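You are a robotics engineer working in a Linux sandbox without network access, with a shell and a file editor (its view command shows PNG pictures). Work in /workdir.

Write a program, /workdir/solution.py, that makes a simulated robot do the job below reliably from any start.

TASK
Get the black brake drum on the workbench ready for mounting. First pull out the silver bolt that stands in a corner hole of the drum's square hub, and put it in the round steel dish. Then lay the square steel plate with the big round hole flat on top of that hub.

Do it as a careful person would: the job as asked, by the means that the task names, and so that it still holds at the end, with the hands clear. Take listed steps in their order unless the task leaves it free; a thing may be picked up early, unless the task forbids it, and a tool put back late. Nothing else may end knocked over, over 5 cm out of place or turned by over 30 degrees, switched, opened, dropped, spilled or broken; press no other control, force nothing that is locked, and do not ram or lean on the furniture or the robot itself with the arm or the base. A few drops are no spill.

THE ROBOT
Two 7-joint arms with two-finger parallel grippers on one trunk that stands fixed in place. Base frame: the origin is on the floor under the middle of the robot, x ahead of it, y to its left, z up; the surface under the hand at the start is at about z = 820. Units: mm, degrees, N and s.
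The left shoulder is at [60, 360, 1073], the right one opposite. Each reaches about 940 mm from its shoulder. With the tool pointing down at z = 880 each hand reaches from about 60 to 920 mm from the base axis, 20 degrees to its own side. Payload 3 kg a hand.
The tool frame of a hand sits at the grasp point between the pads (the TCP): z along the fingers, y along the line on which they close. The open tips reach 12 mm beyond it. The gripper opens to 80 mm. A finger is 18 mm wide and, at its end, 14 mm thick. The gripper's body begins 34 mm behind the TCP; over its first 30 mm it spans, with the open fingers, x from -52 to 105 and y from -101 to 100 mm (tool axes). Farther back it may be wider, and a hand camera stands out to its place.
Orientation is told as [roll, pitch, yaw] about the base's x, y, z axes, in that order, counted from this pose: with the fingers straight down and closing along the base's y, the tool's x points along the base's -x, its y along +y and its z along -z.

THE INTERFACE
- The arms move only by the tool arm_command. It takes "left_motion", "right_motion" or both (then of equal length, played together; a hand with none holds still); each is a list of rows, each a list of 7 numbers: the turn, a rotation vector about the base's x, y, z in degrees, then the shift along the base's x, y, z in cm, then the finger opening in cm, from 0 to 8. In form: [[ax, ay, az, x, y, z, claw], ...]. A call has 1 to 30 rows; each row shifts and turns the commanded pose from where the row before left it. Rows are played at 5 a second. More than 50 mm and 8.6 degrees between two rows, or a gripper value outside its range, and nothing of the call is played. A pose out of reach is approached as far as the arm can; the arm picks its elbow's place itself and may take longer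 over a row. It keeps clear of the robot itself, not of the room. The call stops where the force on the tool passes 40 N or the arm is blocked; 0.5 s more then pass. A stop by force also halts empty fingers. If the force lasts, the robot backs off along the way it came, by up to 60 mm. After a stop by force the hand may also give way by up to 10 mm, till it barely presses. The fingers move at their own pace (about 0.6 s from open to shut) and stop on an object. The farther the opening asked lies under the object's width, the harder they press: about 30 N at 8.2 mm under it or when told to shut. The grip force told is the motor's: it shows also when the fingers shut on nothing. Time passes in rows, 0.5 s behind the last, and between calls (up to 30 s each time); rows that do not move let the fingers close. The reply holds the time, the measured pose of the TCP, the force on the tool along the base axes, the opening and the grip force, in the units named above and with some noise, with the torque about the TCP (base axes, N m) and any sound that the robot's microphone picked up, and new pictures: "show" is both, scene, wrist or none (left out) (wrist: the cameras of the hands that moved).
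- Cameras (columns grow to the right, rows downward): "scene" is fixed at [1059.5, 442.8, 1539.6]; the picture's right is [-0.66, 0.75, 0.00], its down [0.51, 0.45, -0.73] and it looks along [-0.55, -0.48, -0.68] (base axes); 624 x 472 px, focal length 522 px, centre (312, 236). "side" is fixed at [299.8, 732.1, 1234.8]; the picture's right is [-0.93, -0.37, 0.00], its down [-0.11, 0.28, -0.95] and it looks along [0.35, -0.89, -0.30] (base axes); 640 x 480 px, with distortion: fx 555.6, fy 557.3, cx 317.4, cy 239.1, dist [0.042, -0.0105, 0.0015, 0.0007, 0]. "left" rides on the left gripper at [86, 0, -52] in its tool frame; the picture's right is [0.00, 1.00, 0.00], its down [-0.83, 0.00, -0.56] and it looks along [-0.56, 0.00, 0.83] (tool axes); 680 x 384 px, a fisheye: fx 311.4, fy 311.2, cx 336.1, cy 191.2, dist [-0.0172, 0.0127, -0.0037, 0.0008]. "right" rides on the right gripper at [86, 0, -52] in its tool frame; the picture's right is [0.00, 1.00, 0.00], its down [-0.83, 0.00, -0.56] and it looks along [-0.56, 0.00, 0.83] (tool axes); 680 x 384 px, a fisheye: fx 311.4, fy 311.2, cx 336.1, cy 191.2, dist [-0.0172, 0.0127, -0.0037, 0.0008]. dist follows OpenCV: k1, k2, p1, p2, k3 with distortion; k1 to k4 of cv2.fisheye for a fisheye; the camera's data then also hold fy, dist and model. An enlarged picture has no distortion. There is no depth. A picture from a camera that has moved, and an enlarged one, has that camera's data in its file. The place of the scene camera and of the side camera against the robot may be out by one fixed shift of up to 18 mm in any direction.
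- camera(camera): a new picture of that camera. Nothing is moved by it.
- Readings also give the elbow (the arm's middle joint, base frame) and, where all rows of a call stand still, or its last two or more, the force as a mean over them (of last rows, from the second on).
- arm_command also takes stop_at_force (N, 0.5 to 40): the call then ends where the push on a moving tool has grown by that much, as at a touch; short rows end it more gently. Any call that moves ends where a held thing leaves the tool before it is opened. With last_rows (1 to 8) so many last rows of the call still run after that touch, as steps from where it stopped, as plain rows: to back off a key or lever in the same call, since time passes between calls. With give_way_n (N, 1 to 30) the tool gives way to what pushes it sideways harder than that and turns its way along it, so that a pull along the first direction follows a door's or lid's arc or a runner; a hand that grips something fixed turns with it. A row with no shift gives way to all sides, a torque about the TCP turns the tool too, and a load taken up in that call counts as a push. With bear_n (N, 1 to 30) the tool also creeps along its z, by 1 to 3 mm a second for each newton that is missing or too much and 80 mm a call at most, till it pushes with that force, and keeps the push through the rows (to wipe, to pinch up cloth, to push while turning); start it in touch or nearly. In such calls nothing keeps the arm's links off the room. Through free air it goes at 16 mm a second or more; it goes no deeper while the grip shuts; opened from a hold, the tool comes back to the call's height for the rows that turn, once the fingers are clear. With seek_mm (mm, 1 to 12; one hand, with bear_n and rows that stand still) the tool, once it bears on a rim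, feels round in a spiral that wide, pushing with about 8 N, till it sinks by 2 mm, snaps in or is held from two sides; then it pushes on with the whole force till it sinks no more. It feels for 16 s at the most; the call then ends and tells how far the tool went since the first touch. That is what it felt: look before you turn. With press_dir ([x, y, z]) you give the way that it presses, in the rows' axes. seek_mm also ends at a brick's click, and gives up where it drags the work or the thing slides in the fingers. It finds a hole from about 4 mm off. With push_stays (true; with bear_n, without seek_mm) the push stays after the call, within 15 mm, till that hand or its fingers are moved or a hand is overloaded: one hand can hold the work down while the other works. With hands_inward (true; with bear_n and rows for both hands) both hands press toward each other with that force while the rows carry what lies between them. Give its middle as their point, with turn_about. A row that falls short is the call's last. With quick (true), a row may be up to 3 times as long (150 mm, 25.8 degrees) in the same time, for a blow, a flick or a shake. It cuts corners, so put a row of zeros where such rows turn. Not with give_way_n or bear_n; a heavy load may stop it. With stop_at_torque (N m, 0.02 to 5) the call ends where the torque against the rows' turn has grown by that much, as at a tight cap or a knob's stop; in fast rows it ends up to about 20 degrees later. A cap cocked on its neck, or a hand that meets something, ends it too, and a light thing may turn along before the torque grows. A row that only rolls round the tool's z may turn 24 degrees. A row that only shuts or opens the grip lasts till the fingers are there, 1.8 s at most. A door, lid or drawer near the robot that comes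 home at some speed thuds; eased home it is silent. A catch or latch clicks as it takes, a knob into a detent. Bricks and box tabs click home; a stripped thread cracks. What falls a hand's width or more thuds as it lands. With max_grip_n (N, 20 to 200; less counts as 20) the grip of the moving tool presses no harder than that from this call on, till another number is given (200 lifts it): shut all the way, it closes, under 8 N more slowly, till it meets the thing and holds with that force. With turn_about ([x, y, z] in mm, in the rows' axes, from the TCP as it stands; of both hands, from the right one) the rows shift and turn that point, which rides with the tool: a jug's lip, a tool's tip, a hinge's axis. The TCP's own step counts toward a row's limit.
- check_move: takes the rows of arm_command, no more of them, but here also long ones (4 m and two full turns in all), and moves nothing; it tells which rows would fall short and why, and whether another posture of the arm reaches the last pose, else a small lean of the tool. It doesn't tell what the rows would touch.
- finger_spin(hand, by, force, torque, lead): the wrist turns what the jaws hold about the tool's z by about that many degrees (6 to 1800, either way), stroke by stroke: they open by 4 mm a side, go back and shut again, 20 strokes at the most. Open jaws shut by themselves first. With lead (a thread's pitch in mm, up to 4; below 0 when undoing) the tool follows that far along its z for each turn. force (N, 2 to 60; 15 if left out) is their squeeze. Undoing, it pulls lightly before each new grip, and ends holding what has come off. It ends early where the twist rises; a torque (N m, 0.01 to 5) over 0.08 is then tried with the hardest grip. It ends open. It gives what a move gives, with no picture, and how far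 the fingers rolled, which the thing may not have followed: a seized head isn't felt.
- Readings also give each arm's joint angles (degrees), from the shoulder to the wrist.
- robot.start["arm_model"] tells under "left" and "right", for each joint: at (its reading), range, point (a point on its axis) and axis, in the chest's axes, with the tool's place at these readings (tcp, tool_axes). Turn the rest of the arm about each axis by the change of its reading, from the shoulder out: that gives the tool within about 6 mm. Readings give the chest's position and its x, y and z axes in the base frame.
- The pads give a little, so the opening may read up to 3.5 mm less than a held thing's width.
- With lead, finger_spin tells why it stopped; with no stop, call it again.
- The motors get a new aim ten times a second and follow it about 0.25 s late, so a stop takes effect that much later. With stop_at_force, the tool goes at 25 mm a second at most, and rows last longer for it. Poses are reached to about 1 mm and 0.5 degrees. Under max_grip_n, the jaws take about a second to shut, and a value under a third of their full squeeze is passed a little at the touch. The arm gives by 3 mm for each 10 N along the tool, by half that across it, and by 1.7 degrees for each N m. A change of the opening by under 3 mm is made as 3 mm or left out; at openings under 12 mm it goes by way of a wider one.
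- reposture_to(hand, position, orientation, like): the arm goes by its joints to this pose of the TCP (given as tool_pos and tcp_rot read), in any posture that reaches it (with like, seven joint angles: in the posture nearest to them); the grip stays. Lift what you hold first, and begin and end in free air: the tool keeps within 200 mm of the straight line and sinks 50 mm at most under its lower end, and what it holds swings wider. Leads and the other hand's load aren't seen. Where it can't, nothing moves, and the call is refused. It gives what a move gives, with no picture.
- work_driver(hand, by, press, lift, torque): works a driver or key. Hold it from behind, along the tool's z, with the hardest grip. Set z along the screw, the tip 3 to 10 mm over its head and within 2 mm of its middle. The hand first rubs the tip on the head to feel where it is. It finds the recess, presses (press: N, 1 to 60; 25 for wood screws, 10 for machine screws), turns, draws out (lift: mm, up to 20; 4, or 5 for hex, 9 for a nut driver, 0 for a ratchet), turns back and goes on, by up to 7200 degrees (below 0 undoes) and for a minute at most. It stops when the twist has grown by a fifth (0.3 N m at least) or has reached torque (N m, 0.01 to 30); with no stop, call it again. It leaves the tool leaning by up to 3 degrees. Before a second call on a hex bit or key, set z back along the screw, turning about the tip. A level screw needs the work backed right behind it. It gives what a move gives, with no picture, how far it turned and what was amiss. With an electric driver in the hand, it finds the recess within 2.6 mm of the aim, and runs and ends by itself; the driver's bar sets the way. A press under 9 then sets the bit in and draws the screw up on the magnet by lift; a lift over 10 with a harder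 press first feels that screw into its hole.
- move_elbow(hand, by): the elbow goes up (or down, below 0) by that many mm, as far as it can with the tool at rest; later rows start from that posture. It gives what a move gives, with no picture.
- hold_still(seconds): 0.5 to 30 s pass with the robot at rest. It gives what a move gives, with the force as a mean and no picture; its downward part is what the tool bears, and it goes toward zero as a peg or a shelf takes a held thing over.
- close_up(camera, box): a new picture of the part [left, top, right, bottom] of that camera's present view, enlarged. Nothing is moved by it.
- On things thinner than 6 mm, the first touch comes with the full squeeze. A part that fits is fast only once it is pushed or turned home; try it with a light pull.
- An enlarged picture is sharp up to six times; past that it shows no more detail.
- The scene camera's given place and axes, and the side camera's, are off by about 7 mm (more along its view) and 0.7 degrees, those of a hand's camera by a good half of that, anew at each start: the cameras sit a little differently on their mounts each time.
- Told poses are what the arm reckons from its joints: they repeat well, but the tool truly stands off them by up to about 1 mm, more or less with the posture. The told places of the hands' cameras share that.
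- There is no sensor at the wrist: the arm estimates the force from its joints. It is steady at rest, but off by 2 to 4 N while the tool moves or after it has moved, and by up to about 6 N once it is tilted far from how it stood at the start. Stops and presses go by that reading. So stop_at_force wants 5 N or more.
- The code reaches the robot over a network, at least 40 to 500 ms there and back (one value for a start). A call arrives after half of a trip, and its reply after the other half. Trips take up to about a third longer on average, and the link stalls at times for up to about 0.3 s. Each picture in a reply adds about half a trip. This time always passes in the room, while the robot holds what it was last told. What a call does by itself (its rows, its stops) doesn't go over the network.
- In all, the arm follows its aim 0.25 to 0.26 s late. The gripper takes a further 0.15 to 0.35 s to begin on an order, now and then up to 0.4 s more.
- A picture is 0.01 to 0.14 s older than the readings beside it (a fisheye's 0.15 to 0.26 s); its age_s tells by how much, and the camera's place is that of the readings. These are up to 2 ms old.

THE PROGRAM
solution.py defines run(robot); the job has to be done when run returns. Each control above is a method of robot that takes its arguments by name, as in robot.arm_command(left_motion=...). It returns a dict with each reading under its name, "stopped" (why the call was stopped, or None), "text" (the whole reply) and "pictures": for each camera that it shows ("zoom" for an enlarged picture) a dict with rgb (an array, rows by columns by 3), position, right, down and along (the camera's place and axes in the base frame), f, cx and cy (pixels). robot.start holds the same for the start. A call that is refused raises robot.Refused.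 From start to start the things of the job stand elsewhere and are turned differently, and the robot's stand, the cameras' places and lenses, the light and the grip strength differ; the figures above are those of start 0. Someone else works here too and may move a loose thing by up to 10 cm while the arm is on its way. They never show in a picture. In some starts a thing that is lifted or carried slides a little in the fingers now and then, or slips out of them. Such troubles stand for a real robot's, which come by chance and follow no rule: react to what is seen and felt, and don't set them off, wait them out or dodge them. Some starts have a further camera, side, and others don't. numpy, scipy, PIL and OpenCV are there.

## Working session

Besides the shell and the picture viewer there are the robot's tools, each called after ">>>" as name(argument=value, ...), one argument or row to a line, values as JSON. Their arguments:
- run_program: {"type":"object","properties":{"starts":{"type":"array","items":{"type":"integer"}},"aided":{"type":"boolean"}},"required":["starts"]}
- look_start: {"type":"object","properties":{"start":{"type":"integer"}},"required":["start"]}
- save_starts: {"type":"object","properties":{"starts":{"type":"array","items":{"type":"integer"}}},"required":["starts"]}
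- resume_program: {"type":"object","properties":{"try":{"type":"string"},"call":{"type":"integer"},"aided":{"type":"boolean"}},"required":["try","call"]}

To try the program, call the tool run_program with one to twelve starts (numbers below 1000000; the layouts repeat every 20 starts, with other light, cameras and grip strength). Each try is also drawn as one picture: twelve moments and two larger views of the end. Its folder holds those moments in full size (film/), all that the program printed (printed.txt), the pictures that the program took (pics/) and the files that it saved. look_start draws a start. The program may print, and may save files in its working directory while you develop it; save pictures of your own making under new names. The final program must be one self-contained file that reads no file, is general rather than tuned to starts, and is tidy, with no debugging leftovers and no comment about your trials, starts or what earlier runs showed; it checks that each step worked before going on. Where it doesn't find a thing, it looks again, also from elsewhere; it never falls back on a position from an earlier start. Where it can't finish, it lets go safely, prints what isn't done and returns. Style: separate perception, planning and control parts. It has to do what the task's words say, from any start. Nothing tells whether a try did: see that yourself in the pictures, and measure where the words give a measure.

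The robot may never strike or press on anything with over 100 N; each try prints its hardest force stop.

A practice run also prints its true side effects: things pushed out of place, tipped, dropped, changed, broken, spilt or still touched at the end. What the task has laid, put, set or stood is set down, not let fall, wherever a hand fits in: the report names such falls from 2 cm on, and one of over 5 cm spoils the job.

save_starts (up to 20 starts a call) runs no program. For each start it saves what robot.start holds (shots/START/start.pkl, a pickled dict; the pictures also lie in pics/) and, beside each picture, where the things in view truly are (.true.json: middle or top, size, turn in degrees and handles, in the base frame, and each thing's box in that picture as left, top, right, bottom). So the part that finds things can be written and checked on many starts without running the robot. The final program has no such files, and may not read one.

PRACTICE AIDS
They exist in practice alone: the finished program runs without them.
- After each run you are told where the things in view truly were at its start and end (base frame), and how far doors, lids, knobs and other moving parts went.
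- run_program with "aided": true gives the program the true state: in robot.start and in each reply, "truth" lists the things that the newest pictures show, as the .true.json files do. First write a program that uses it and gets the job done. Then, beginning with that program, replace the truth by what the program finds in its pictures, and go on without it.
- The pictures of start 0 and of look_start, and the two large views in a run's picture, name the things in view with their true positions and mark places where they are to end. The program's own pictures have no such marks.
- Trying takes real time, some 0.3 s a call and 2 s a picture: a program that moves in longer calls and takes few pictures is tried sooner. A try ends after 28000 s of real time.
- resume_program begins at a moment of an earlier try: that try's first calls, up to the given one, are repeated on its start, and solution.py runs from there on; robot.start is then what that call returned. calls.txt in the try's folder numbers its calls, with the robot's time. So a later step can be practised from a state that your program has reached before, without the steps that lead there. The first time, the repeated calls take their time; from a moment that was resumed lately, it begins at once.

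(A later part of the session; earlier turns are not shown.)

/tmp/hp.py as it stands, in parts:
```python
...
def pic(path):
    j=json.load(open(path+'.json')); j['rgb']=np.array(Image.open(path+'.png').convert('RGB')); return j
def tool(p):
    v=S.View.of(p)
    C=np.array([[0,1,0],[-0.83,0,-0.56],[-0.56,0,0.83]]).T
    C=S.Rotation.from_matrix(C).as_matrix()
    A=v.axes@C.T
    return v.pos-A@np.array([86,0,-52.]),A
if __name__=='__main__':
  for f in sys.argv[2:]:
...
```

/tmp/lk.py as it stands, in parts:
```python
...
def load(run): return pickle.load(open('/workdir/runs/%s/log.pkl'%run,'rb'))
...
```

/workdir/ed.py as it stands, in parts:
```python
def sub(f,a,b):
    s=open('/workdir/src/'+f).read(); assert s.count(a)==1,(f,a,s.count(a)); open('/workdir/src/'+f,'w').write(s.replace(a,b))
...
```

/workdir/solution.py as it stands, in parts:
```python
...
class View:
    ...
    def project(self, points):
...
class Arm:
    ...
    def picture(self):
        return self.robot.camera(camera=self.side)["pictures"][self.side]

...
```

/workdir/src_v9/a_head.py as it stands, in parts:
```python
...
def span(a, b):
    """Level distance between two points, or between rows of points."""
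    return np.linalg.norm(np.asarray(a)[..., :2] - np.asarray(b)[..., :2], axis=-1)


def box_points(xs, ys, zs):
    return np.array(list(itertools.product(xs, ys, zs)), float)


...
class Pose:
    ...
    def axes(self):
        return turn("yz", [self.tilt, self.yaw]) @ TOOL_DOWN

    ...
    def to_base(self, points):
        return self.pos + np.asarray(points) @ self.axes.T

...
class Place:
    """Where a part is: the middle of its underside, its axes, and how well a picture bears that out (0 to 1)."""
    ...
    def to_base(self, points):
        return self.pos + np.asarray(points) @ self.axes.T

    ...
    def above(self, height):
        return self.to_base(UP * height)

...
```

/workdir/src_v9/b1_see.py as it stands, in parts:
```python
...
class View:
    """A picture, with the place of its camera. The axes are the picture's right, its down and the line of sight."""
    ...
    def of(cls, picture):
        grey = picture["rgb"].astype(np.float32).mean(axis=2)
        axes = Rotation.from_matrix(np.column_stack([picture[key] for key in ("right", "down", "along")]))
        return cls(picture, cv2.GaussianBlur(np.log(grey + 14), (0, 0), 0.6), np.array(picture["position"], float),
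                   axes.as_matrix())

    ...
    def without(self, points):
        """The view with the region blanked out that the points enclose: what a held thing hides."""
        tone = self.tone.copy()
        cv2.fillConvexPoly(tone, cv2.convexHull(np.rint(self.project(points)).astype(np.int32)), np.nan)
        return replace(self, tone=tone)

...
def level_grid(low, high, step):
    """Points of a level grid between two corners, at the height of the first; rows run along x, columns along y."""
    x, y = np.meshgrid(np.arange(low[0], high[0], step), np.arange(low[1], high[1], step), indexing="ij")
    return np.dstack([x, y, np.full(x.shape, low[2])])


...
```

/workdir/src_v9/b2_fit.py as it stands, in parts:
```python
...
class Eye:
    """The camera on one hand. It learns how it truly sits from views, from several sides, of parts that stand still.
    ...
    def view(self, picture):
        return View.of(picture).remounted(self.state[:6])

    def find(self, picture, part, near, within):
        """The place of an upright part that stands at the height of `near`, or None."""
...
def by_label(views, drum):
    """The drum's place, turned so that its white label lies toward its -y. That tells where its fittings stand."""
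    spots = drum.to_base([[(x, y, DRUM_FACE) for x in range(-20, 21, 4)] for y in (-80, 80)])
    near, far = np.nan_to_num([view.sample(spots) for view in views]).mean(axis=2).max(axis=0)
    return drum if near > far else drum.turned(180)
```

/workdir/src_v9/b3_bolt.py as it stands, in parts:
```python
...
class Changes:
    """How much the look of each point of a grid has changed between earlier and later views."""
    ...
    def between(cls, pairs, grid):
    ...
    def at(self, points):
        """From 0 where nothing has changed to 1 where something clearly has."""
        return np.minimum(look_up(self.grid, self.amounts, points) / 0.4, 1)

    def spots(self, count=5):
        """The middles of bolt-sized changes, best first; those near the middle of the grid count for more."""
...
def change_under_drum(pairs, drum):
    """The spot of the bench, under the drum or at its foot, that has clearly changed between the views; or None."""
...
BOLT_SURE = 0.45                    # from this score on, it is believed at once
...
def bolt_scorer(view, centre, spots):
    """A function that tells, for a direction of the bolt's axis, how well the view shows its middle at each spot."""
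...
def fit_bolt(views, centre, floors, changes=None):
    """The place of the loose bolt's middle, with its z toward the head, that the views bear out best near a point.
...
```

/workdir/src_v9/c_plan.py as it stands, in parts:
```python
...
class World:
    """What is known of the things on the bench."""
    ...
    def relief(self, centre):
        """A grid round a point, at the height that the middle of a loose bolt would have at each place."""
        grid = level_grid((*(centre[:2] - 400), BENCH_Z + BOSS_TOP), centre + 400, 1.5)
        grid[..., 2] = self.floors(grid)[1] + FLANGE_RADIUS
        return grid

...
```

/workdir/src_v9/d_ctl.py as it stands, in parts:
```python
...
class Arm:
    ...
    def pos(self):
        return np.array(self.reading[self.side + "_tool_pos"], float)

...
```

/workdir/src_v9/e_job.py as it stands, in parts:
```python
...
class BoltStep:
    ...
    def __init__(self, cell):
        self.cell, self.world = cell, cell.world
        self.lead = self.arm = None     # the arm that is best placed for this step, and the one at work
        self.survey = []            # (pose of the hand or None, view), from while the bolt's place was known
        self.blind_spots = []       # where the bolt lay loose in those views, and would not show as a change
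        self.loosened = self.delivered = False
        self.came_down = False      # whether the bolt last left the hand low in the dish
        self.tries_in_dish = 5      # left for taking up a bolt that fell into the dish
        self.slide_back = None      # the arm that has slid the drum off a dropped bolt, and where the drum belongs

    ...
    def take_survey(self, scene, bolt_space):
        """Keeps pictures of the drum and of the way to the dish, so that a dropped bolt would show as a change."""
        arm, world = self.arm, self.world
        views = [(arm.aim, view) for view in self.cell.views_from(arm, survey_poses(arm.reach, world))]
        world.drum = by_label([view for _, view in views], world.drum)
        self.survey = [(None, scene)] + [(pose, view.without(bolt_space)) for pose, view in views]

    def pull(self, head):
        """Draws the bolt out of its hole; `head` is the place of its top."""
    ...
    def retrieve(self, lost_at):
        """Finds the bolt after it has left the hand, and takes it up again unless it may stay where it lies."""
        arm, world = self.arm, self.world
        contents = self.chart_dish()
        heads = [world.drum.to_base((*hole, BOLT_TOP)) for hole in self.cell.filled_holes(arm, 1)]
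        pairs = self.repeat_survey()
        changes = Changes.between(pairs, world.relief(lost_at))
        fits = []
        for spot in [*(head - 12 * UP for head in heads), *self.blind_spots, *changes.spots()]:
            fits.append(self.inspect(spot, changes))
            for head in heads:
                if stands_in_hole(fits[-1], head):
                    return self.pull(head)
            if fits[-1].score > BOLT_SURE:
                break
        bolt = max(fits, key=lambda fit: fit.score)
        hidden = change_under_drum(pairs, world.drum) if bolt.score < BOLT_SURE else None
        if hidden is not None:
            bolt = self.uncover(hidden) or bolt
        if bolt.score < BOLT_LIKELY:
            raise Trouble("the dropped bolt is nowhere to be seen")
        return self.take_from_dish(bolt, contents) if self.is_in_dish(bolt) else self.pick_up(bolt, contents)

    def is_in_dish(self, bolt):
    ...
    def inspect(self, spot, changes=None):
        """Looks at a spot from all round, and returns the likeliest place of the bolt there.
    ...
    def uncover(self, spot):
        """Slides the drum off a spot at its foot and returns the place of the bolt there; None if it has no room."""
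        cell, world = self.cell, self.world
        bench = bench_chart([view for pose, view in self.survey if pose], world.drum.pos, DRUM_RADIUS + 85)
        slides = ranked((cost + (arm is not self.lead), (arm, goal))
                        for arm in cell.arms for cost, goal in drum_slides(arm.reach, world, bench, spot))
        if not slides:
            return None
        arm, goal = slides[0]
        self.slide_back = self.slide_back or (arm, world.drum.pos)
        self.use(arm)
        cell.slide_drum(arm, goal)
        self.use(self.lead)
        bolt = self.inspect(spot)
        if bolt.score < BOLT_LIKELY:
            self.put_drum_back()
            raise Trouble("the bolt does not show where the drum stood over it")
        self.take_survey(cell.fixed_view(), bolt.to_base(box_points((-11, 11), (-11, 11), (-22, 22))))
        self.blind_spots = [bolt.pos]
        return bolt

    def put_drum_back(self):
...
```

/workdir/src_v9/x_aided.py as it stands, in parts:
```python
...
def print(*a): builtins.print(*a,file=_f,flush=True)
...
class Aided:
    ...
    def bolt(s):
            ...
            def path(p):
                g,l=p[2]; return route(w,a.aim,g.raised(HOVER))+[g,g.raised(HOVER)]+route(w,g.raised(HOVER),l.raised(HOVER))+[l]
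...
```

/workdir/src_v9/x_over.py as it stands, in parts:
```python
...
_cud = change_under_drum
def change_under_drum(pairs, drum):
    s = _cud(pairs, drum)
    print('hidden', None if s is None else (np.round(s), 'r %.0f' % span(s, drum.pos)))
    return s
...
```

View /workdir/runs/068_start760905/film.png

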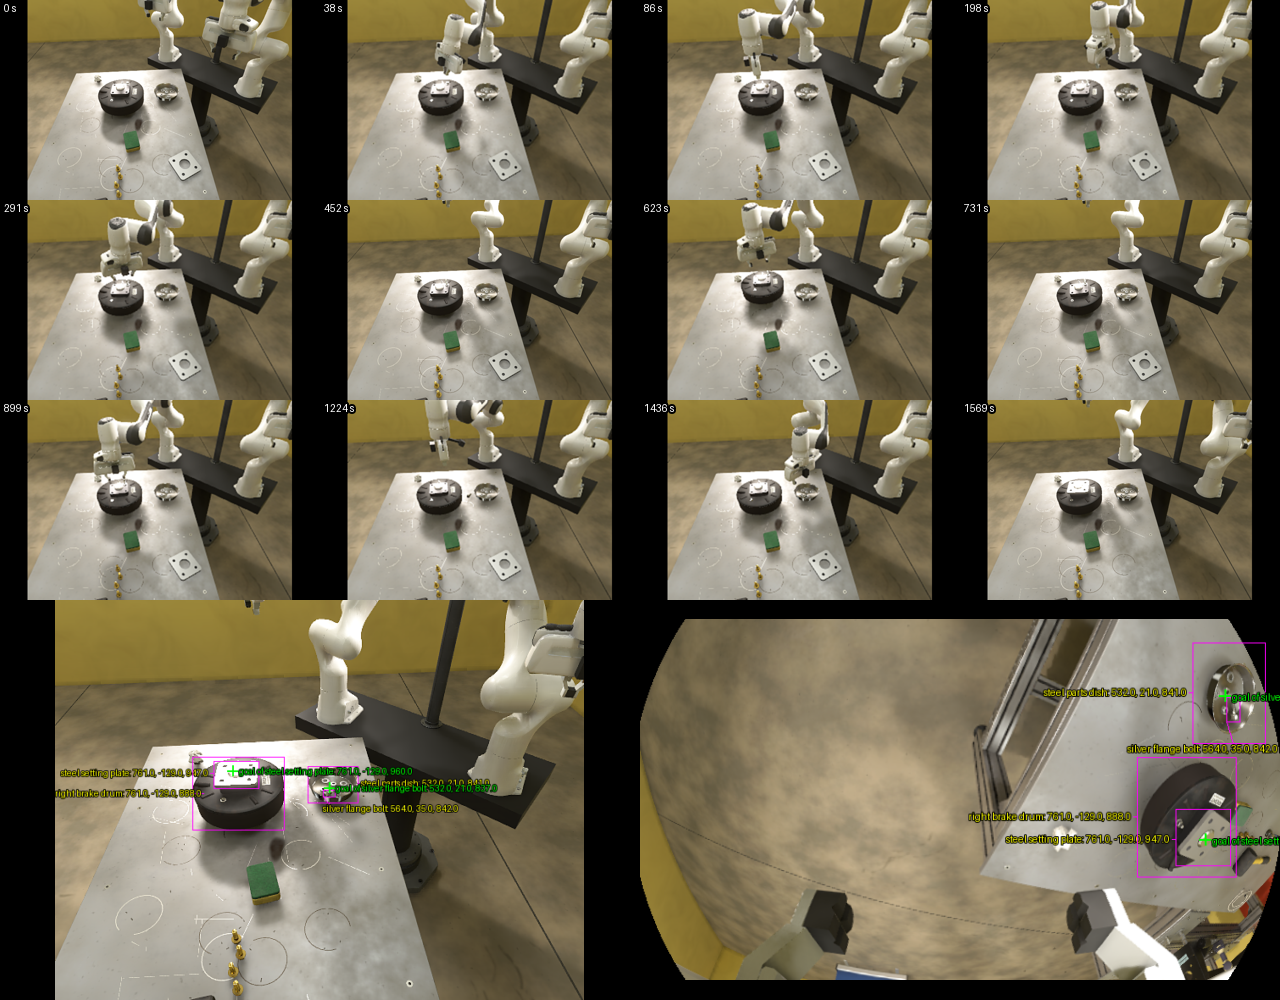

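```bash
cd /workdir; sed -n 313,356p src/e_job.py; sed -n '/^class Changes/,$p' src/b2_fit.py | head -5; cat src/b3_bolt.py; ls runs/068_start760905/pics/*scene.png | xargs -n1 basename | sort -n | tr '\n' ' '
```

```text
            if not touches:
                break
            self.arm.grip(0)
            shift = ROLL_STROKE * away_from_wall(bolt, self.world.dish)
            self.arm.drag(self.cell.hover(self.arm, touches), shift, ROLL_FORCE)
            self.arm.grip(80)
            contents, bolt = self.chart_dish(), self.inspect(bolt.pos + shift / 2)
            if not self.is_in_dish(bolt):
                raise Trouble("the bolt does not show where it was rolled to")
        self.pick_up(bolt, contents)

    def repeat_survey(self):
        """Takes the pictures of the survey once more; returns pairs of the earlier and the new view."""
        pairs = []
        for pose, before in self.survey[::-1]:
            if pose:
                self.cell.go(self.arm, [pose])
            pairs.append((before, self.arm.view() if pose else self.cell.fixed_view()))
        return pairs

    def inspect(self, spot, changes=None):
        """Looks at a spot from all round, and returns the likeliest place of the bolt there.

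        It looks from above first, and if that leaves a doubt, also at a slant.
        """
        arm, world = self.arm, self.world
        all_round, views, bolt = np.linspace(*WINDING[arm.side], 9), [], Place(spot)
        for windings, framing in ((all_round[1::2], (90, 26)), (all_round[::-2], (70, 44))):
            choices = (look_poses(arm.reach, world, spot, winding, *framing) for winding in windings)
            views += self.cell.views_from(arm, ([p for p in poses if not world.hides(spot, p)] for poses in choices))
            if len(views) > 1:
                bolt = fit_bolt(views, spot, world.floors, changes)
                if not BOLT_LIKELY < bolt.score < BOLT_PLAIN:
                    break
        return bolt

    def chart_dish(self):
        view, = self.cell.examine(self.arm, DISH, (0,), **DISH_FRAMING)
        return dish_chart(view, self.world.dish)

    def choose_grasps(self, bolt, contents):
        """Grasps of the loose bolt, best first, by the arm at work, or else by the other one, which then takes over."""
        for arm in sorted(self.cell.arms, key=lambda arm: arm is not self.arm):
            grasps = ranked(loose_grasps(arm.reach, self.world, bolt, contents))
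@dataclass(frozen=True)
class Changes:
    """How much the look of each point of a grid has changed between earlier and later views."""
    grid: np.ndarray
    amounts: np.ndarray

    @classmethod
    def between(cls, pairs, grid):
        amounts = 0
        for before, after in pairs:
            old, new = before.sample(grid), after.sample(grid)
            seen = ndimage.binary_erosion(np.isfinite(old + new), iterations=3)
            old, new = np.nan_to_num(old), np.nan_to_num(new)
            new -= ndimage.gaussian_filter((new - old) * seen, 15)
            change = np.maximum(new - ndimage.maximum_filter(old, 2), ndimage.minimum_filter(old, 2) - new)
            amounts += np.clip(change - 0.04, 0, 0.2) * seen
        return cls(grid, ndimage.gaussian_filter(amounts, 3))

    def at(self, points):
        """From 0 where nothing has changed to 1 where something clearly has."""
        return np.minimum(look_up(self.grid, self.amounts, points) / 0.4, 1)

    def spots(self, count=5):
        """The middles of bolt-sized changes, best first; those near the middle of the grid count for more."""
        blobs = ndimage.gaussian_filter(self.amounts, 2.5) - ndimage.gaussian_filter(self.amounts, 16)
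        blobs /= 1 + (span(self.grid, self.grid.mean(axis=(0, 1))) / 400) ** 2
        for _ in range(count):
            spot = self.grid[np.unravel_index(np.argmax(blobs), blobs.shape)]
            blobs[span(self.grid, spot) < 45] = -1
            yield spot


def change_under_drum(pairs, drum):
    """The spot of the bench, under the drum or at its foot, that has clearly changed between the views; or None."""
    body = circle(DRUM_RADIUS + 1, DRUM_UNDERSIDE - 2) + circle(DRUM_RADIUS + 3, DRUM_FACE) + circle(90, BOLT_TOP)
    middle = drum.above(FLANGE_RADIUS - 3)
    changes = Changes.between([(before.without(drum.to_base(body.points)), after) for before, after in pairs],
                              level_grid(middle - (180, 180, 0), middle + (180, 180, 0), 1.5))
    spots = (spot for spot in changes.spots() if span(spot, middle) < DRUM_RADIUS + 20)
    return next((spot for spot in spots if changes.at(spot[None])[0] > 0.12), None)


BOLT_LIKELY = 0.38                  # the score from which a fit of the loose bolt will do, if there is no better one
BOLT_SURE = 0.45                    # from this score on, it is believed at once
BOLT_PLAIN = 0.6                    # from this score on, views from above are enough to tell it from a nut
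PATCH, TEMPLATE = 144, 64           # widths of the patch in which a loose bolt is sought, and of its likeness
SLANT_STEP, SPIN_STEP = 10.0, 7.5


@lru_cache(maxsize=None)
def bolt_templates(slant, spin):
    """How the bolt looks, that far from side-on and with its head in that direction: the edge of its silhouette,
    and its glitter against plainer surroundings."""
    steps = np.arange(TEMPLATE) - TEMPLATE // 2
    spot = (steps[:, None] + 1j * steps) * np.exp(-1j * np.radians(spin))
    x, y = spot.real[..., None], abs(spot.imag[..., None])
    along, radius = BOLT_RINGS.T
    depth = radius * np.sin(np.radians(slant)) * np.sqrt(np.maximum(1 - (y / radius) ** 2, 0))
    rings = np.minimum(radius - y, depth + 0.3 - abs(x - along * np.cos(np.radians(slant))))
    solid = np.interp(spot.real / np.cos(np.radians(min(slant, 85))), along, radius, -9, -9) - abs(spot.imag)
    inside = np.clip(np.maximum(rings.max(axis=2), solid) + 0.5, 0, 1)
    shank = np.clip(rings[..., along < 2].max(axis=2) + 0.5, 0, 1)
    around = ndimage.maximum_filter(inside, 11) - ndimage.maximum_filter(inside, 3)
    slope = ndimage.gaussian_filter(inside, 0.7, (1, 0)) + 1j * ndimage.gaussian_filter(inside, 0.7, (0, 1))
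    silhouette = slope ** 2 / (abs(slope) + 1e-6)
    detail = 0.2 * shank / shank.sum() + 0.2 * inside / inside.sum() - 0.4 * around / around.sum()
    return np.array([silhouette / np.sqrt(120 * abs(silhouette).sum()), detail], np.complex64)


def bolt_scorer(view, centre, spots):
    """A function that tells, for a direction of the bolt's axis, how well the view shows its middle at each spot."""
    sight = centre - view.pos
    axes = Rotation.align_vectors([sight], [UP])[0].as_matrix()
    patch = centre + level_grid((-PATCH / 2, -PATCH / 2, 0), (PATCH / 2, PATCH / 2), 1.0) @ axes.T
    spectra = fft.fft2([edge_field(view, patch, 0.025) ** 2, abs(edge_field(view, patch, 0.06)) ** 2])
    local = (spots - view.pos) @ axes
    corners = local[:, :2] / local[:, 2:] * np.linalg.norm(sight) + (PATCH - TEMPLATE) / 2
    cells = np.rint(corners).astype(int) % PATCH @ (PATCH, 1)

    def score(direction):
        way = direction @ axes
        slant = np.degrees(np.arcsin(min(abs(way[2]), 1)))
        templates = bolt_templates(SLANT_STEP * round(slant / SLANT_STEP), SPIN_STEP * round(bearing(way) / SPIN_STEP))
        return fft.ifft2((spectra * np.conj(fft.fft2(templates, (PATCH, PATCH)))).sum(axis=0)).real.ravel()[cells]

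    return score


def fit_bolt(views, centre, floors, changes=None):
    """The place of the loose bolt's middle, with its z toward the head, that the views bear out best near a point.

    A place is likelier where something has changed, and where the bolt would lie or stand on a surface.
    On the black drum anything stands out, so more is asked there. The worst view counts for less, since the bolt
    may be hidden in it.
    floors: a function that tells the lowest and the highest surface at points.
    """
    poses = [(yaw, lean) for lean in range(0, 181, 10)
             for yaw in np.linspace(0, 360, int(40 * np.sin(np.radians(lean))) + 1, endpoint=False)]
    for half, step in ((34.0, 2.0), (5.0, 1.0)):
        steps = np.arange(-half, half + 0.1, step)
        spots = centre + box_points(steps, steps, steps[abs(steps) < 25])
        low, high = floors(spots)
        prior = 0.1 * (changes.at(spots) if changes else 1) - 0.1 * (low >= BENCH_Z + DRUM_FACE)
        scorers = [bolt_scorer(view, centre, spots) for view in views]
        best = Place(centre, score=-np.inf)
        for yaw, lean in poses:
            axes, foot = turn("yz", [lean, yaw]), spots[:, 2] - bolt_drop(lean)
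            seen = np.array([score(axes[:, 2]) for score in scorers])
            scores = (seen.sum(axis=0) - 0.6 * seen.min(axis=0)) / (len(views) - 0.6) + prior
            scores -= 0.04 * np.maximum(low - foot - 2, 0) + 0.012 * np.clip(foot - high - 2, 0, 8)
            scores -= 0.07 * (10 < lean < 60 or 110 < lean < 170)
            if scores.max() > best.score:
                best = Place(spots[np.argmax(scores)], axes, float(scores.max()))
        centre = best.pos
    return best


000_scene.png 006_scene.png 008_scene.png 093_scene.png 170_scene.png 341_scene.png 538_scene.png 691_scene.png 893_scene.png 1045_scene.png 1046_scene.png 1071_scene.png 
```

```bash
cd /workdir; python3 - <<'E'
import sys,glob,os; sys.path.insert(0,'/tmp')
from hp import *
import cv2
d='/workdir/runs/068_start760905/pics/'
fs=sorted((os.path.basename(f)[:-5] for f in glob.glob(d+'*right.json')),key=lambda f:int(f.split('_')[0]))
L=[]
for f in fs:
    j=json.load(open(d+f+'.json')); j['rgb']=np.zeros((4,4,3)); t,A=tool(j); v=S.View.of(j)
    L.append('%s(%d,%d,%d)'%(f.split('_')[0],*t))
print(' '.join(L[:95]))
ims=[]
for f in ['006','093','170','341','538','691','893','1045']:
    im=cv2.imread(d+f+'_scene.png')[130:330,130:400]; im=cv2.resize(im,None,fx=1.3,fy=1.3,interpolation=cv2.INTER_CUBIC); cv2.putText(im,f,(4,14),0,.5,(0,255,255),1); ims.append(im)
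cv2.imwrite('/tmp/m.png',np.vstack([np.hstack(ims[:4]),np.hstack(ims[4:])]))
E
```

```text
000(471,-116,1246) 011(741,-124,1051) 015(759,-114,1051) 019(727,-91,1120) 023(749,-154,1121) 026(615,-75,1059) 030(578,-10,1059) 033(552,-6,924) 038(709,-110,1020) 043(716,-110,973) 065(525,28,968) 069(760,-114,1051) 073(759,-115,1051) 076(552,-5,923) 079(578,-9,1058) 083(616,-74,1058) 086(749,-153,1120) 090(728,-91,1121) 096(724,-124,1037) 100(729,-100,1037) 103(707,-91,1037) 107(692,-110,1037) 110(743,-84,1017) 114(744,-134,1016) 117(695,-145,1017) 121(672,-102,1017) 124(700,-70,1017) 143(547,34,968) 146(760,-115,1050) 150(760,-115,1051) 153(552,-6,924) 156(577,-10,1059) 160(616,-75,1059) 163(749,-154,1120) 166(727,-92,1120) 173(749,-110,1041) 176(753,-86,1041) 180(731,-76,1041) 183(716,-95,1041) 186(735,-95,1022) 189(767,-120,1022) 193(719,-132,1021) 196(696,-88,1021) 199(723,-57,1021) 203(814,-41,1018) 206(817,-73,1017) 210(810,-42,1018) 213(808,-55,1017) 219(806,-114,1041) 223(806,-115,1042) 227(776,-81,1041) 230(762,-114,1042) 235(735,-60,1017) 238(738,-35,1017) 241(714,-27,1017) 245(701,-47,1017) 249(759,-114,1051) 252(758,-114,1051) 257(758,-114,1010) 268(765,-149,1051) 271(765,-148,1051) 274(730,19,992) 277(698,-5,992) 281(731,18,947) 284(711,16,992) 288(765,-148,1050) 291(765,-148,1050) 297(765,-148,1010) 308(761,-120,1051) 311(762,-120,1050) 316(548,35,967) 319(761,-121,1050) 323(761,-121,1050) 326(553,-4,924) 329(578,-10,1058) 332(617,-73,1058) 335(750,-152,1120) 338(729,-90,1120) 344(763,-116,1041) 347(767,-92,1041) 350(745,-81,1041) 353(730,-100,1042) 356(750,-100,1022) 359(781,-125,1021) 363(733,-137,1021) 366(710,-93,1021) 369(737,-62,1021) 372(830,-98,1018) 375(831,-98,1018) 379(793,-73,1018) 382(786,-96,1018) 387(742,17,995) 390(741,15,994) 395(776,6,994) 398(801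,-4,994)
```

View /tmp/m.png

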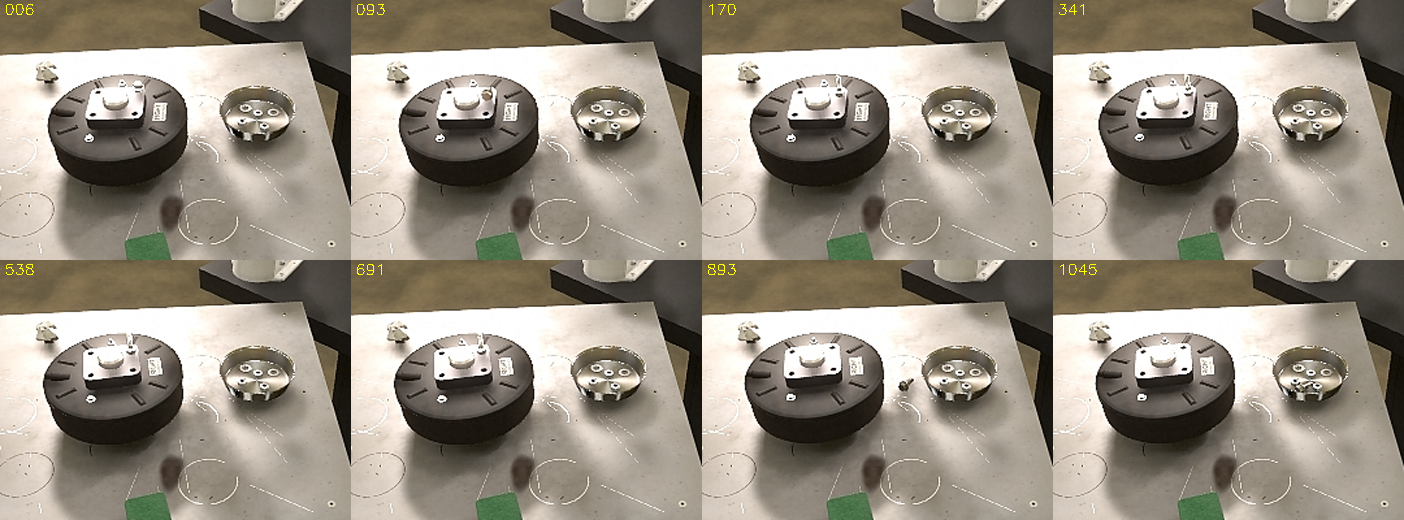

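```bash
cd /workdir; python3 - <<'E'
import sys,glob,os; sys.path.insert(0,'/tmp')
from hp import *
import cv2
d='/workdir/runs/068_start760905/pics/'
ims=[]
for f in ['096','103','114','146','150','173','176','180','183','186','189','193','196','199','344','359']:
    v=S.View.of(pic(d+f+'_right')); q=v.project(np.array([718,-108,960.]))
    im=np.ascontiguousarray(v.picture['rgb'][...,::-1])
    im=cv2.resize(cv2.getRectSubPix(im,(170,170),(float(q[0]),float(q[1]))),None,fx=2,fy=2,interpolation=cv2.INTER_CUBIC); cv2.putText(im,f,(4,14),0,.5,(0,255,255),1); ims.append(im)
cv2.imwrite('/tmp/m.png',np.vstack([np.hstack(ims[i:i+4]) for i in range(0,16,4)]))
E
grep -n "def stands_in_hole" -A6 solution.py; grep -n "def floors" -A22 solution.py
```

```text
904:def stands_in_hole(bolt, head):
905-    """Whether the bolt stands in the hole in which its top would be at `head`; its thread may hold it higher."""
906-    top = bolt.above(BOLT_LENGTH / 2)
907-    return span(top, head) < 5 and -5 < top[2] - head[2] < THREAD_START + 5 and bolt.lean < 25
908-
909-
910-@dataclass(frozen=True)
753:    def floors(self, points):
754-        """The lowest and the highest surface on which a small thing may rest at each point; they differ at the hub."""
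755-        over_drum = points[..., 2] > BENCH_Z + DRUM_UNDERSIDE
756-        outlines = [block_gap(self.drum.to_own(points) * (1, 1, 0), block) for block in (HUB, *FITTINGS, DRUM_BODY)]
757-        low = BENCH_Z + np.select(
758-            [*(over_drum & (gap < 0) for gap in outlines[1:]), span(points, self.dish.pos) < DISH_FLOOR_RADIUS],
759-            [*(block[5] for block in FITTINGS), DRUM_FACE, DISH_FLOOR])
760-        return low, np.where(over_drum & (outlines[0] < 8), BENCH_Z + HUB_TOP, low)
761-
762-    def relief(self, centre):
763-        """A grid round a point, at the height that the middle of a loose bolt would have at each place."""
764-        grid = level_grid((*(centre[:2] - 400), BENCH_Z + BOSS_TOP), centre + 400, 1.5)
765-        grid[..., 2] = self.floors(grid)[1] + FLANGE_RADIUS
766-        return grid
767-
768-    def hides(self, point, pose):
769-        """Whether the drum or the dish hides a point from the camera of a hand at that pose."""
770-        sight = point + np.linspace(0.1, 0.7, 25)[:, None] * (pose.to_base(CAMERA_PLACE) - point)
771-        return self.gap(sight[sight[:, 2] > BENCH_Z + DRUM_UNDERSIDE], 0, DRUM_IN_DETAIL, True) < 0
772-
773-    def dish_gap(self, points):
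774-        """The dish is hollow: a floor, and a wall that slopes out to the rim."""
775-        radius, height = span(points, self.dish.pos), points[:, 2] - BENCH_Z
```

View /tmp/m.png

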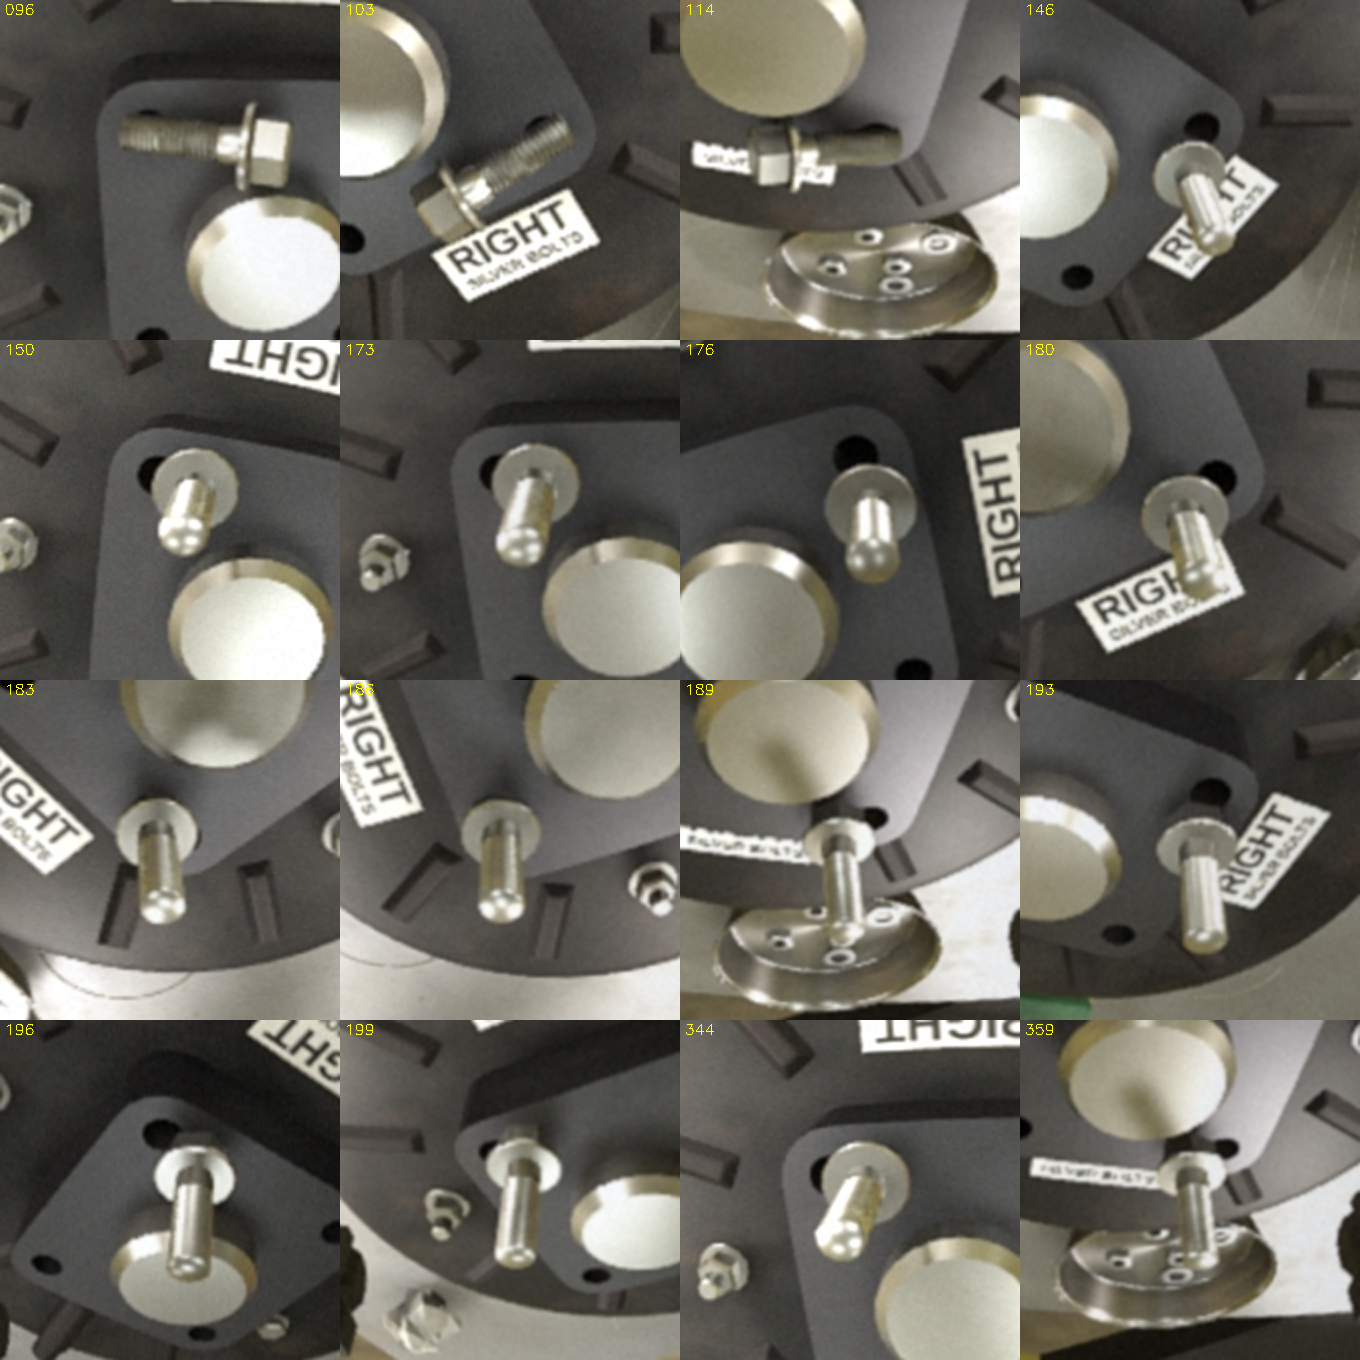

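```bash
cd /workdir; cat > /tmp/rp.py <<'E'
import sys,glob,os; sys.path.insert(0,'/tmp')
from hp import *
from dataclasses import replace
d='/workdir/runs/068_start760905/pics/'
eye=S.Eye(); near=np.array([759,-116,820.])
for f in ['011','015','038','069','073','146','150']:
    pl=eye.find(pic(d+f+'_right'),S.DRUM,near,130)
V=lambda f: eye.view(pic(d+f+'_right'))
w=S.World(); w.dish=S.Place(np.array([532,21,820.]))
w.drum=S.by_label([V(f) for f in ['019','023','026','030','033']],pl)
print(eye.state.round(2), w.drum.pos, w.drum.yaw)
head=np.array([711,-111,960.]); space=head+S.box_points((-11,11),(-11,11),(2,S.HUB_TOP-S.BOLT_TOP))
def pairs_of(after,scene):
    return [(V(a).without(space),V(b)) for a,b in zip(['033','030','026','023','019'],after)]+[(S.View.of(pic(d+'008_scene')),S.View.of(pic(d+scene+'_scene')))]
pairs=pairs_of(['153','156','160','163','166'],'170')
ch=S.Changes.between(pairs,w.relief(np.array([720,-100,1000.])))
if __name__=='__main__':
  print([s.round() for s in ch.spots()])
  h=S.change_under_drum(pairs,w.drum); print('hidden',h)
  spot=next(ch.spots())
  for fs in (['173','176','180','183'],['173','176','180','183','186','189','193','196','199']):
    b=S.fit_bolt([V(f) for f in fs],spot,w.floors,ch); print(len(fs),b.pos.round(),'%.2f lean %.0f'%(b.score,b.lean), 'chg %.2f'%ch.at(b.pos[None])[0])
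    print([ '%.2f'%S.bolt_scorer(V(f),b.pos,b.pos[None])(b.axes[:,2])[0] for f in fs])
E
python3 /tmp/rp.py
```

```text
[-1.2000e+00 -3.4000e-01  4.6800e+00  2.1000e-01 -1.0000e-02  1.6000e-01
  7.6012e+02 -1.1529e+02  4.2560e+01] [ 760.12083527 -115.2909036   820.        ] -137.43578783093093
[array([ 737., -100.,  952.]), array([ 605., -232.,  830.]), array([ 686., -126.,  928.]), array([ 764., -136.,  952.]), array([ 928., -234.,  830.])]
hidden None
4 [ 718. -102.  964.] 0.43 lean 180 chg 0.14
['0.58', '0.55', '0.40', '0.39']
9 [ 719. -102.  964.] 0.41 lean 180 chg 0.12
['0.60', '0.61', '0.33', '0.40', '0.40', '0.34', '0.57', '0.52', '0.57']
```

```bash
cd /workdir; python3 - <<'E'
import sys; sys.path.insert(0,'/tmp')
from rp import *
import cv2
def amounts(pairs,drum,body):
    middle = drum.above(S.FLANGE_RADIUS - 3)
    return S.Changes.between([(b.without(drum.to_base(body.points)), a) for b,a in pairs], S.level_grid(middle - (180, 180, 0), middle + (180, 180, 0), 1.5))
c=S.circle
b0=c(S.DRUM_RADIUS + 1, S.DRUM_UNDERSIDE - 2) + c(S.DRUM_RADIUS + 3, S.DRUM_FACE) + c(90, S.BOLT_TOP)
b1=c(S.DRUM_RADIUS + 1, S.DRUM_UNDERSIDE - 2) + c(S.DRUM_RADIUS + 3, S.DRUM_FACE+41) + c(70, S.HUB_TOP+45)
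ims=[]
for body in (b0,b1):
    ch=amounts(pairs,w.drum,body)
    print([(s[:2].round(),round(S.span(s,w.drum.pos)),round(float(ch.at(s[None])[0]),2)) for s in ch.spots()])
    ims.append(np.hstack([np.uint8(np.clip(amounts([p],w.drum,body).amounts*2500,0,255)) for p in pairs]))
cv2.imwrite('/tmp/m.png',np.vstack(ims))
E
```

```text
[-1.2000e+00 -3.4000e-01  4.6800e+00  2.1000e-01 -1.0000e-02  1.6000e-01
  7.6012e+02 -1.1529e+02  4.2560e+01] [ 760.12083527 -115.2909036   820.        ] -137.43578783093093
[(array([592.,   9.]), 209, 0.25), (array([846.,  20.]), 160, 0.13), (array([735.,  18.]), 136, 0.1), (array([594., -66.]), 174, 0.09), (array([739.,  63.]), 180, 0.07)]
[(array([846.,  20.]), 160, 0.13), (array([735.,  18.]), 136, 0.1), (array([594., -66.]), 174, 0.09), (array([592.,  -4.]), 201, 0.11), (array([739.,  63.]), 180, 0.07)]
```

View /tmp/m.png

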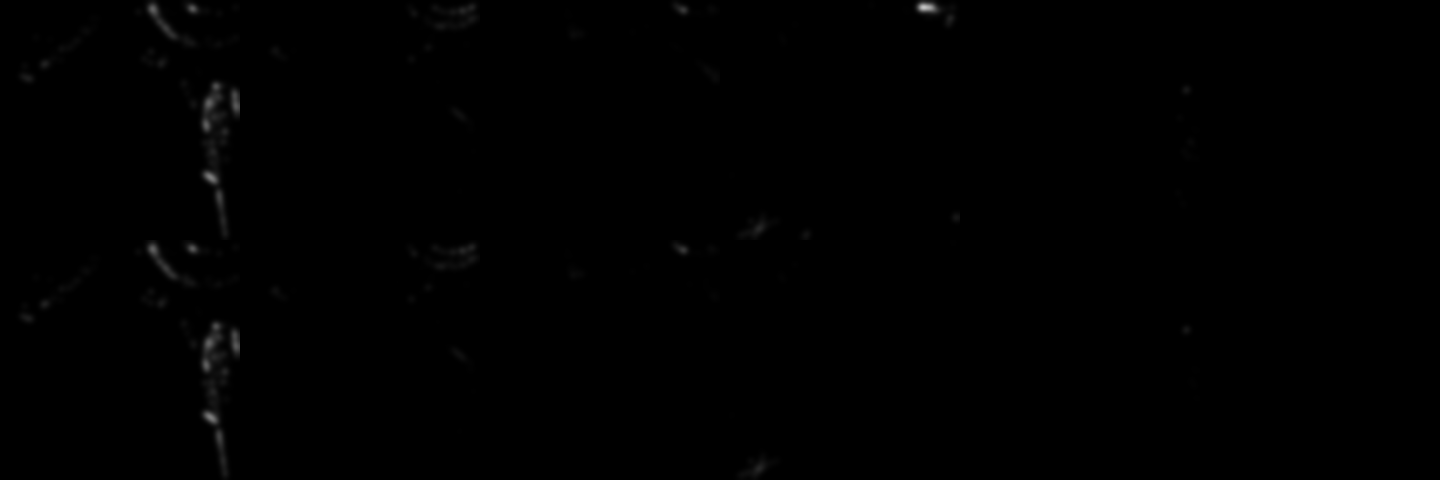

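```bash
cd /workdir; python3 - <<'E'
import sys,glob,pickle,numpy as np; sys.path.insert(0,'/workdir')
import solution as S
c=S.circle
body=c(S.DRUM_RADIUS + 1, S.DRUM_UNDERSIDE - 2) + c(S.DRUM_RADIUS + 3, S.DRUM_FACE) + c(90, S.BOLT_TOP)
for f in sorted(glob.glob('/workdir/runs/0[56]*/pairs1.pkl')):
    D=pickle.load(open(f,'rb')); drum=S.Place(*D['drum'])
    V=lambda t:S.View(t[0],t[1].astype(np.float32),t[2],t[3])
    pairs=[(V(a),V(b)) for a,b in D['pairs']]
    middle = drum.above(S.FLANGE_RADIUS - 3)
    ch=S.Changes.between([(b.without(drum.to_base(body.points)), a) for b,a in pairs], S.level_grid(middle - (180, 180, 0), middle + (180, 180, 0), 1.5))
    t=D['truth']
    try: tp=np.array(t[0] if isinstance(t,tuple) else t,float)[:3]
    except Exception: tp=None
    sp=[s for s in ch.spots() if S.span(s,middle)<S.DRUM_RADIUS+20][:2]
    print(f.split('/')[3],len(pairs),'true r',None if tp is None or tp.shape!=(3,) else round(S.span(tp,middle)),[(round(S.span(s,middle)),None if tp is None or tp.shape!=(3,) else round(S.span(s,tp)),round(float(ch.at(s[None])[0]),2)) for s in sp])
E
```

```text
058_start1 6 true r 104 [(139, 196, 1.0), (135, 132, 1.0)]
058_start13 6 true r 47 [(133, 129, 1.0), (143, 119, 1.0)]
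058_start14 6 true r 110 [(122, 12, 0.59)]
058_start15 6 true r 41 [(133, 119, 0.22)]
058_start5 6 true r 107 [(127, 76, 0.93), (123, 22, 0.78)]
058_start7 6 true r 104 [(128, 24, 1.0), (135, 164, 1.0)]
058_start9 6 true r 106 [(134, 154, 1.0), (143, 188, 1.0)]
059_start1 6 true r 97 [(113, 16, 0.58)]
059_start13 6 true r 146 [(132, 69, 1.0), (136, 118, 1.0)]
059_start14 6 true r 49 [(140, 105, 1.0), (142, 96, 1.0)]
059_start15 6 true r 110 [(122, 16, 1.0), (125, 108, 0.26)]
059_start16 6 true r 101 [(113, 13, 0.41), (129, 168, 0.08)]
059_start17 6 true r 108 [(120, 15, 0.59)]
059_start5 6 true r 104 [(117, 14, 0.48), (117, 138, 0.16)]
059_start7 6 true r 103 [(114, 15, 0.46), (137, 164, 0.23)]
059_start9 6 true r 104 [(122, 18, 0.7), (117, 121, 0.47)]
060_start20 6 true r 107 [(116, 14, 0.5)]
060_start22 6 true r 119 [(131, 14, 0.94), (144, 191, 0.38)]
060_start24 6 true r 111 [(122, 14, 0.72), (142, 170, 0.08)]
060_start26 6 true r 107 [(122, 16, 0.53), (124, 84, 0.17)]
060_start30 6 true r 132 [(121, 13, 0.73), (140, 153, 0.22)]
060_start31 6 true r 103 [(119, 16, 0.48)]
060_start33 6 true r 111 [(123, 15, 0.92), (144, 141, 0.28)]
060_start39 6 true r 116 [(128, 12, 0.77)]
061_start23 6 true r 106 [(123, 75, 1.0), (123, 18, 0.96)]
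061_start25 6 true r 101 [(118, 20, 0.61), (129, 159, 0.53)]
061_start27 6 true r 131 [(135, 5, 1.0)]
061_start29 6 true r 104 [(119, 16, 0.55), (142, 190, 0.18)]
061_start30 6 true r 121 [(132, 12, 0.66), (144, 137, 0.12)]
061_start32 6 true r 119 [(128, 11, 1.0)]
061_start34 6 true r 100 [(111, 15, 0.34)]
061_start35 6 true r 117 [(131, 14, 1.0), (128, 143, 0.18)]
061_start36 6 true r 101 [(113, 13, 0.4), (127, 191, 0.16)]
061_start37 6 true r 112 [(124, 12, 0.63), (137, 104, 0.18)]
061_start38 6 true r 111 [(129, 18, 0.43), (140, 248, 0.35)]
```

```bash
cd /workdir; python3 - <<'E'
from ed import *
sub('b3_bolt.py','''    def spots(self, count=5):''','''    def assumed_at(self, point):
        """These changes, with a clear one taken for granted about a point that could not be compared."""
        return replace(self, amounts=self.amounts + 0.3 * (span(self.grid, point) < 16))

    def spots(self, count=5):''')
sub('b3_bolt.py','''def change_under_drum(pairs, drum):
    """The spot of the bench, under the drum or at its foot, that has clearly changed between the views; or None."""''','''def change_under_drum(pairs, drum, least):
    """The spot of the bench, under the drum or at its foot, that has changed that much between the views; or None."""''')
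sub('b3_bolt.py','changes.at(spot[None])[0] > 0.12)','changes.at(spot[None])[0] > least)')
sub('b3_bolt.py','''BOLT_LIKELY = 0.38 ''','''FAINT_CHANGE, CLEAR_CHANGE = 0.12, 0.27
BOLT_LIKELY = 0.38 ''')
sub('e_job.py','''        self.blind_spots = []       # where the bolt lay loose in those views, and would not show as a change
''','''        self.blind_spot = None      # where the bolt was in those views, and would not show as a change
        self.trusted = BOLT_SURE    # the score from which a sighting of the bolt outweighs a change under the drum
''')
sub('e_job.py','''        self.survey = [(None, scene)] + [(pose, view.without(bolt_space)) for pose, view in views]
''','''        self.survey = [(None, scene)] + [(pose, view.without(bolt_space)) for pose, view in views]
        self.blind_spot = bolt_space.mean(axis=0)
''')
sub('e_job.py','''*self.blind_spots, *changes.spots()]:
            fits.append(self.inspect(spot, changes))''','''*changes.spots(), self.blind_spot]:
            fits.append(self.inspect(spot, changes.assumed_at(self.blind_spot)))''')
sub('e_job.py','''        hidden = change_under_drum(pairs, world.drum) if bolt.score < BOLT_SURE else None
        if hidden is not None:
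''','''        hidden = change_under_drum(pairs, world.drum, CLEAR_CHANGE if bolt.score > BOLT_LIKELY else FAINT_CHANGE)
        if hidden is not None and bolt.score < self.trusted:
''')
sub('e_job.py','''        if bolt.score < BOLT_LIKELY:
            self.put_drum_back()
''','''        if bolt.score < BOLT_LIKELY:
            self.trusted = BOLT_LIKELY
            self.put_drum_back()
''')
sub('e_job.py','''        self.blind_spots = [bolt.pos]
''','')
s=open('src/x_over.py').read().replace('def change_under_drum(pairs, drum):','def change_under_drum(pairs, drum, least):').replace('_cud(pairs, drum)','_cud(pairs, drum, least)'); open('src/x_over.py','w').write(s)
E
./build.sh; grep -n blind_spot solution.py; cat src/x_drop.py; cat src/x_trace.py; cd /tmp; python3 - <<'E'
import sys; sys.path.insert(0,'/tmp')
from rp import *
ch2=ch.assumed_at(space.mean(axis=0))
fs=['173','176','180','183','186','189','193','196','199']
b=S.fit_bolt([V(f) for f in fs],next(ch.spots()),w.floors,ch2); print(b.pos.round(),'%.2f lean %.0f'%(b.score,b.lean))
E
```

```text
2106 ../solution.py
1588:        self.blind_spot = None      # where the bolt was in those views, and would not show as a change
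1641:        self.blind_spot = bolt_space.mean(axis=0)
1700:        for spot in [*(head - 12 * UP for head in heads), *changes.spots(), self.blind_spot]:
1701:            fits.append(self.inspect(spot, changes.assumed_at(self.blind_spot)))

_lay = BoltStep.lay_in_dish
ATTEMPTS = 8
def _drop(self):
    n = getattr(self, 'dropped', 0)
    if n >= 2:
        return _lay(self)
    self.dropped = n + 1
    arm, world = self.arm, self.world
    if n == 0:
        self.top = arm.aim
        self.rng = np.random.default_rng(int(abs(self.cell.robot.start['left_tool_pos'][0] * 10 + world.dish.pos[0] * 1000)))
    else:
        self.cell.go(arm, [self.top])
    goal = look_poses(arm.reach, world, world.dish.above(DISH_FLOOR), 0, **DISH_FRAMING)[0]
    path = [arm.aim] + route(arm.reach, world, arm.aim, goal)
    k = int(np.argmax([span(a.pos, b.pos) for a, b in zip(path, path[1:])]))
    arm.move(path[1:k + 1], CARRY)
    s = np.linspace(0, 1, 20)[1:]
    poses = [path[k].towards(path[k + 1], x) for x in s * s * (3 - 2 * s)]
    rows = rows_through([arm.aim, *poses], 0)
    j = int(self.rng.integers(0, 15)) if n == 0 else int(self.rng.integers(11, 18))
    for r in rows[j:]: r[6] = min(arm.width / 10 + 2, 8)
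    arm.reading = arm.robot.arm_command(**{arm.side + '_motion': rows})
    arm.aim = arm.measured(poses[-1].yaw) if arm.reading['stopped'] else poses[-1]
    arm.holds = None
    arm.last_held_at = poses[min(j + 2, len(poses) - 1)].pos
    raise Trouble('drop %d' % j)
BoltStep.lay_in_dish = _drop
PlateStep.attempt = lambda self: None

_insp = BoltStep.inspect
def _t2(self):
    for n, kw, r in self.cell.robot.log[::-1]:
        T = [] if isinstance(r, str) else r.get('truth') or []; T = T['things'] if isinstance(T, dict) else T
        for t in T:
            if 'silver' in t['name']: return np.array(t['centre'])
def _inspect(self, spot, changes=None):
    n0 = len(self.cell.robot.log)
    b = _insp(self, spot, changes); t = _t2(self)
    nv = sum(n == 'camera' for n, kw, r in self.cell.robot.log[n0:])
    if t is None or span(spot, t) < 50 or b.score > .38:
        print('insp v%d r%.0f s%.2f l%.0f' % (nv, span(b.pos, self.world.drum.pos), b.score, b.lean), '' if t is None else 'err %.0f tr %.0f' % (np.linalg.norm(b.pos - t), span(t, self.world.drum.pos)))
    return b
BoltStep.inspect = _inspect
_sd = Cell.slide_drum
def _slide(self, arm, shifts):
    p = self.world.drum
    _sd(self, arm, shifts)
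    print('slid', arm.side, np.round(shifts - p.pos), '->', np.round(self.world.drum.pos - p.pos), 'yaw %.0f' % (self.world.drum.yaw - p.yaw))
Cell.slide_drum = _slide
[-1.2000e+00 -3.4000e-01  4.6800e+00  2.1000e-01 -1.0000e-02  1.6000e-01
  7.6012e+02 -1.1529e+02  4.2560e+01] [ 760.12083527 -115.2909036   820.        ] -137.43578783093093
[ 719. -102.  964.] 0.49 lean 180
```

```bash
cd /workdir; ./build.sh "x_trace.py x_dev.py"
```

```text
2155 ../solution.py
```

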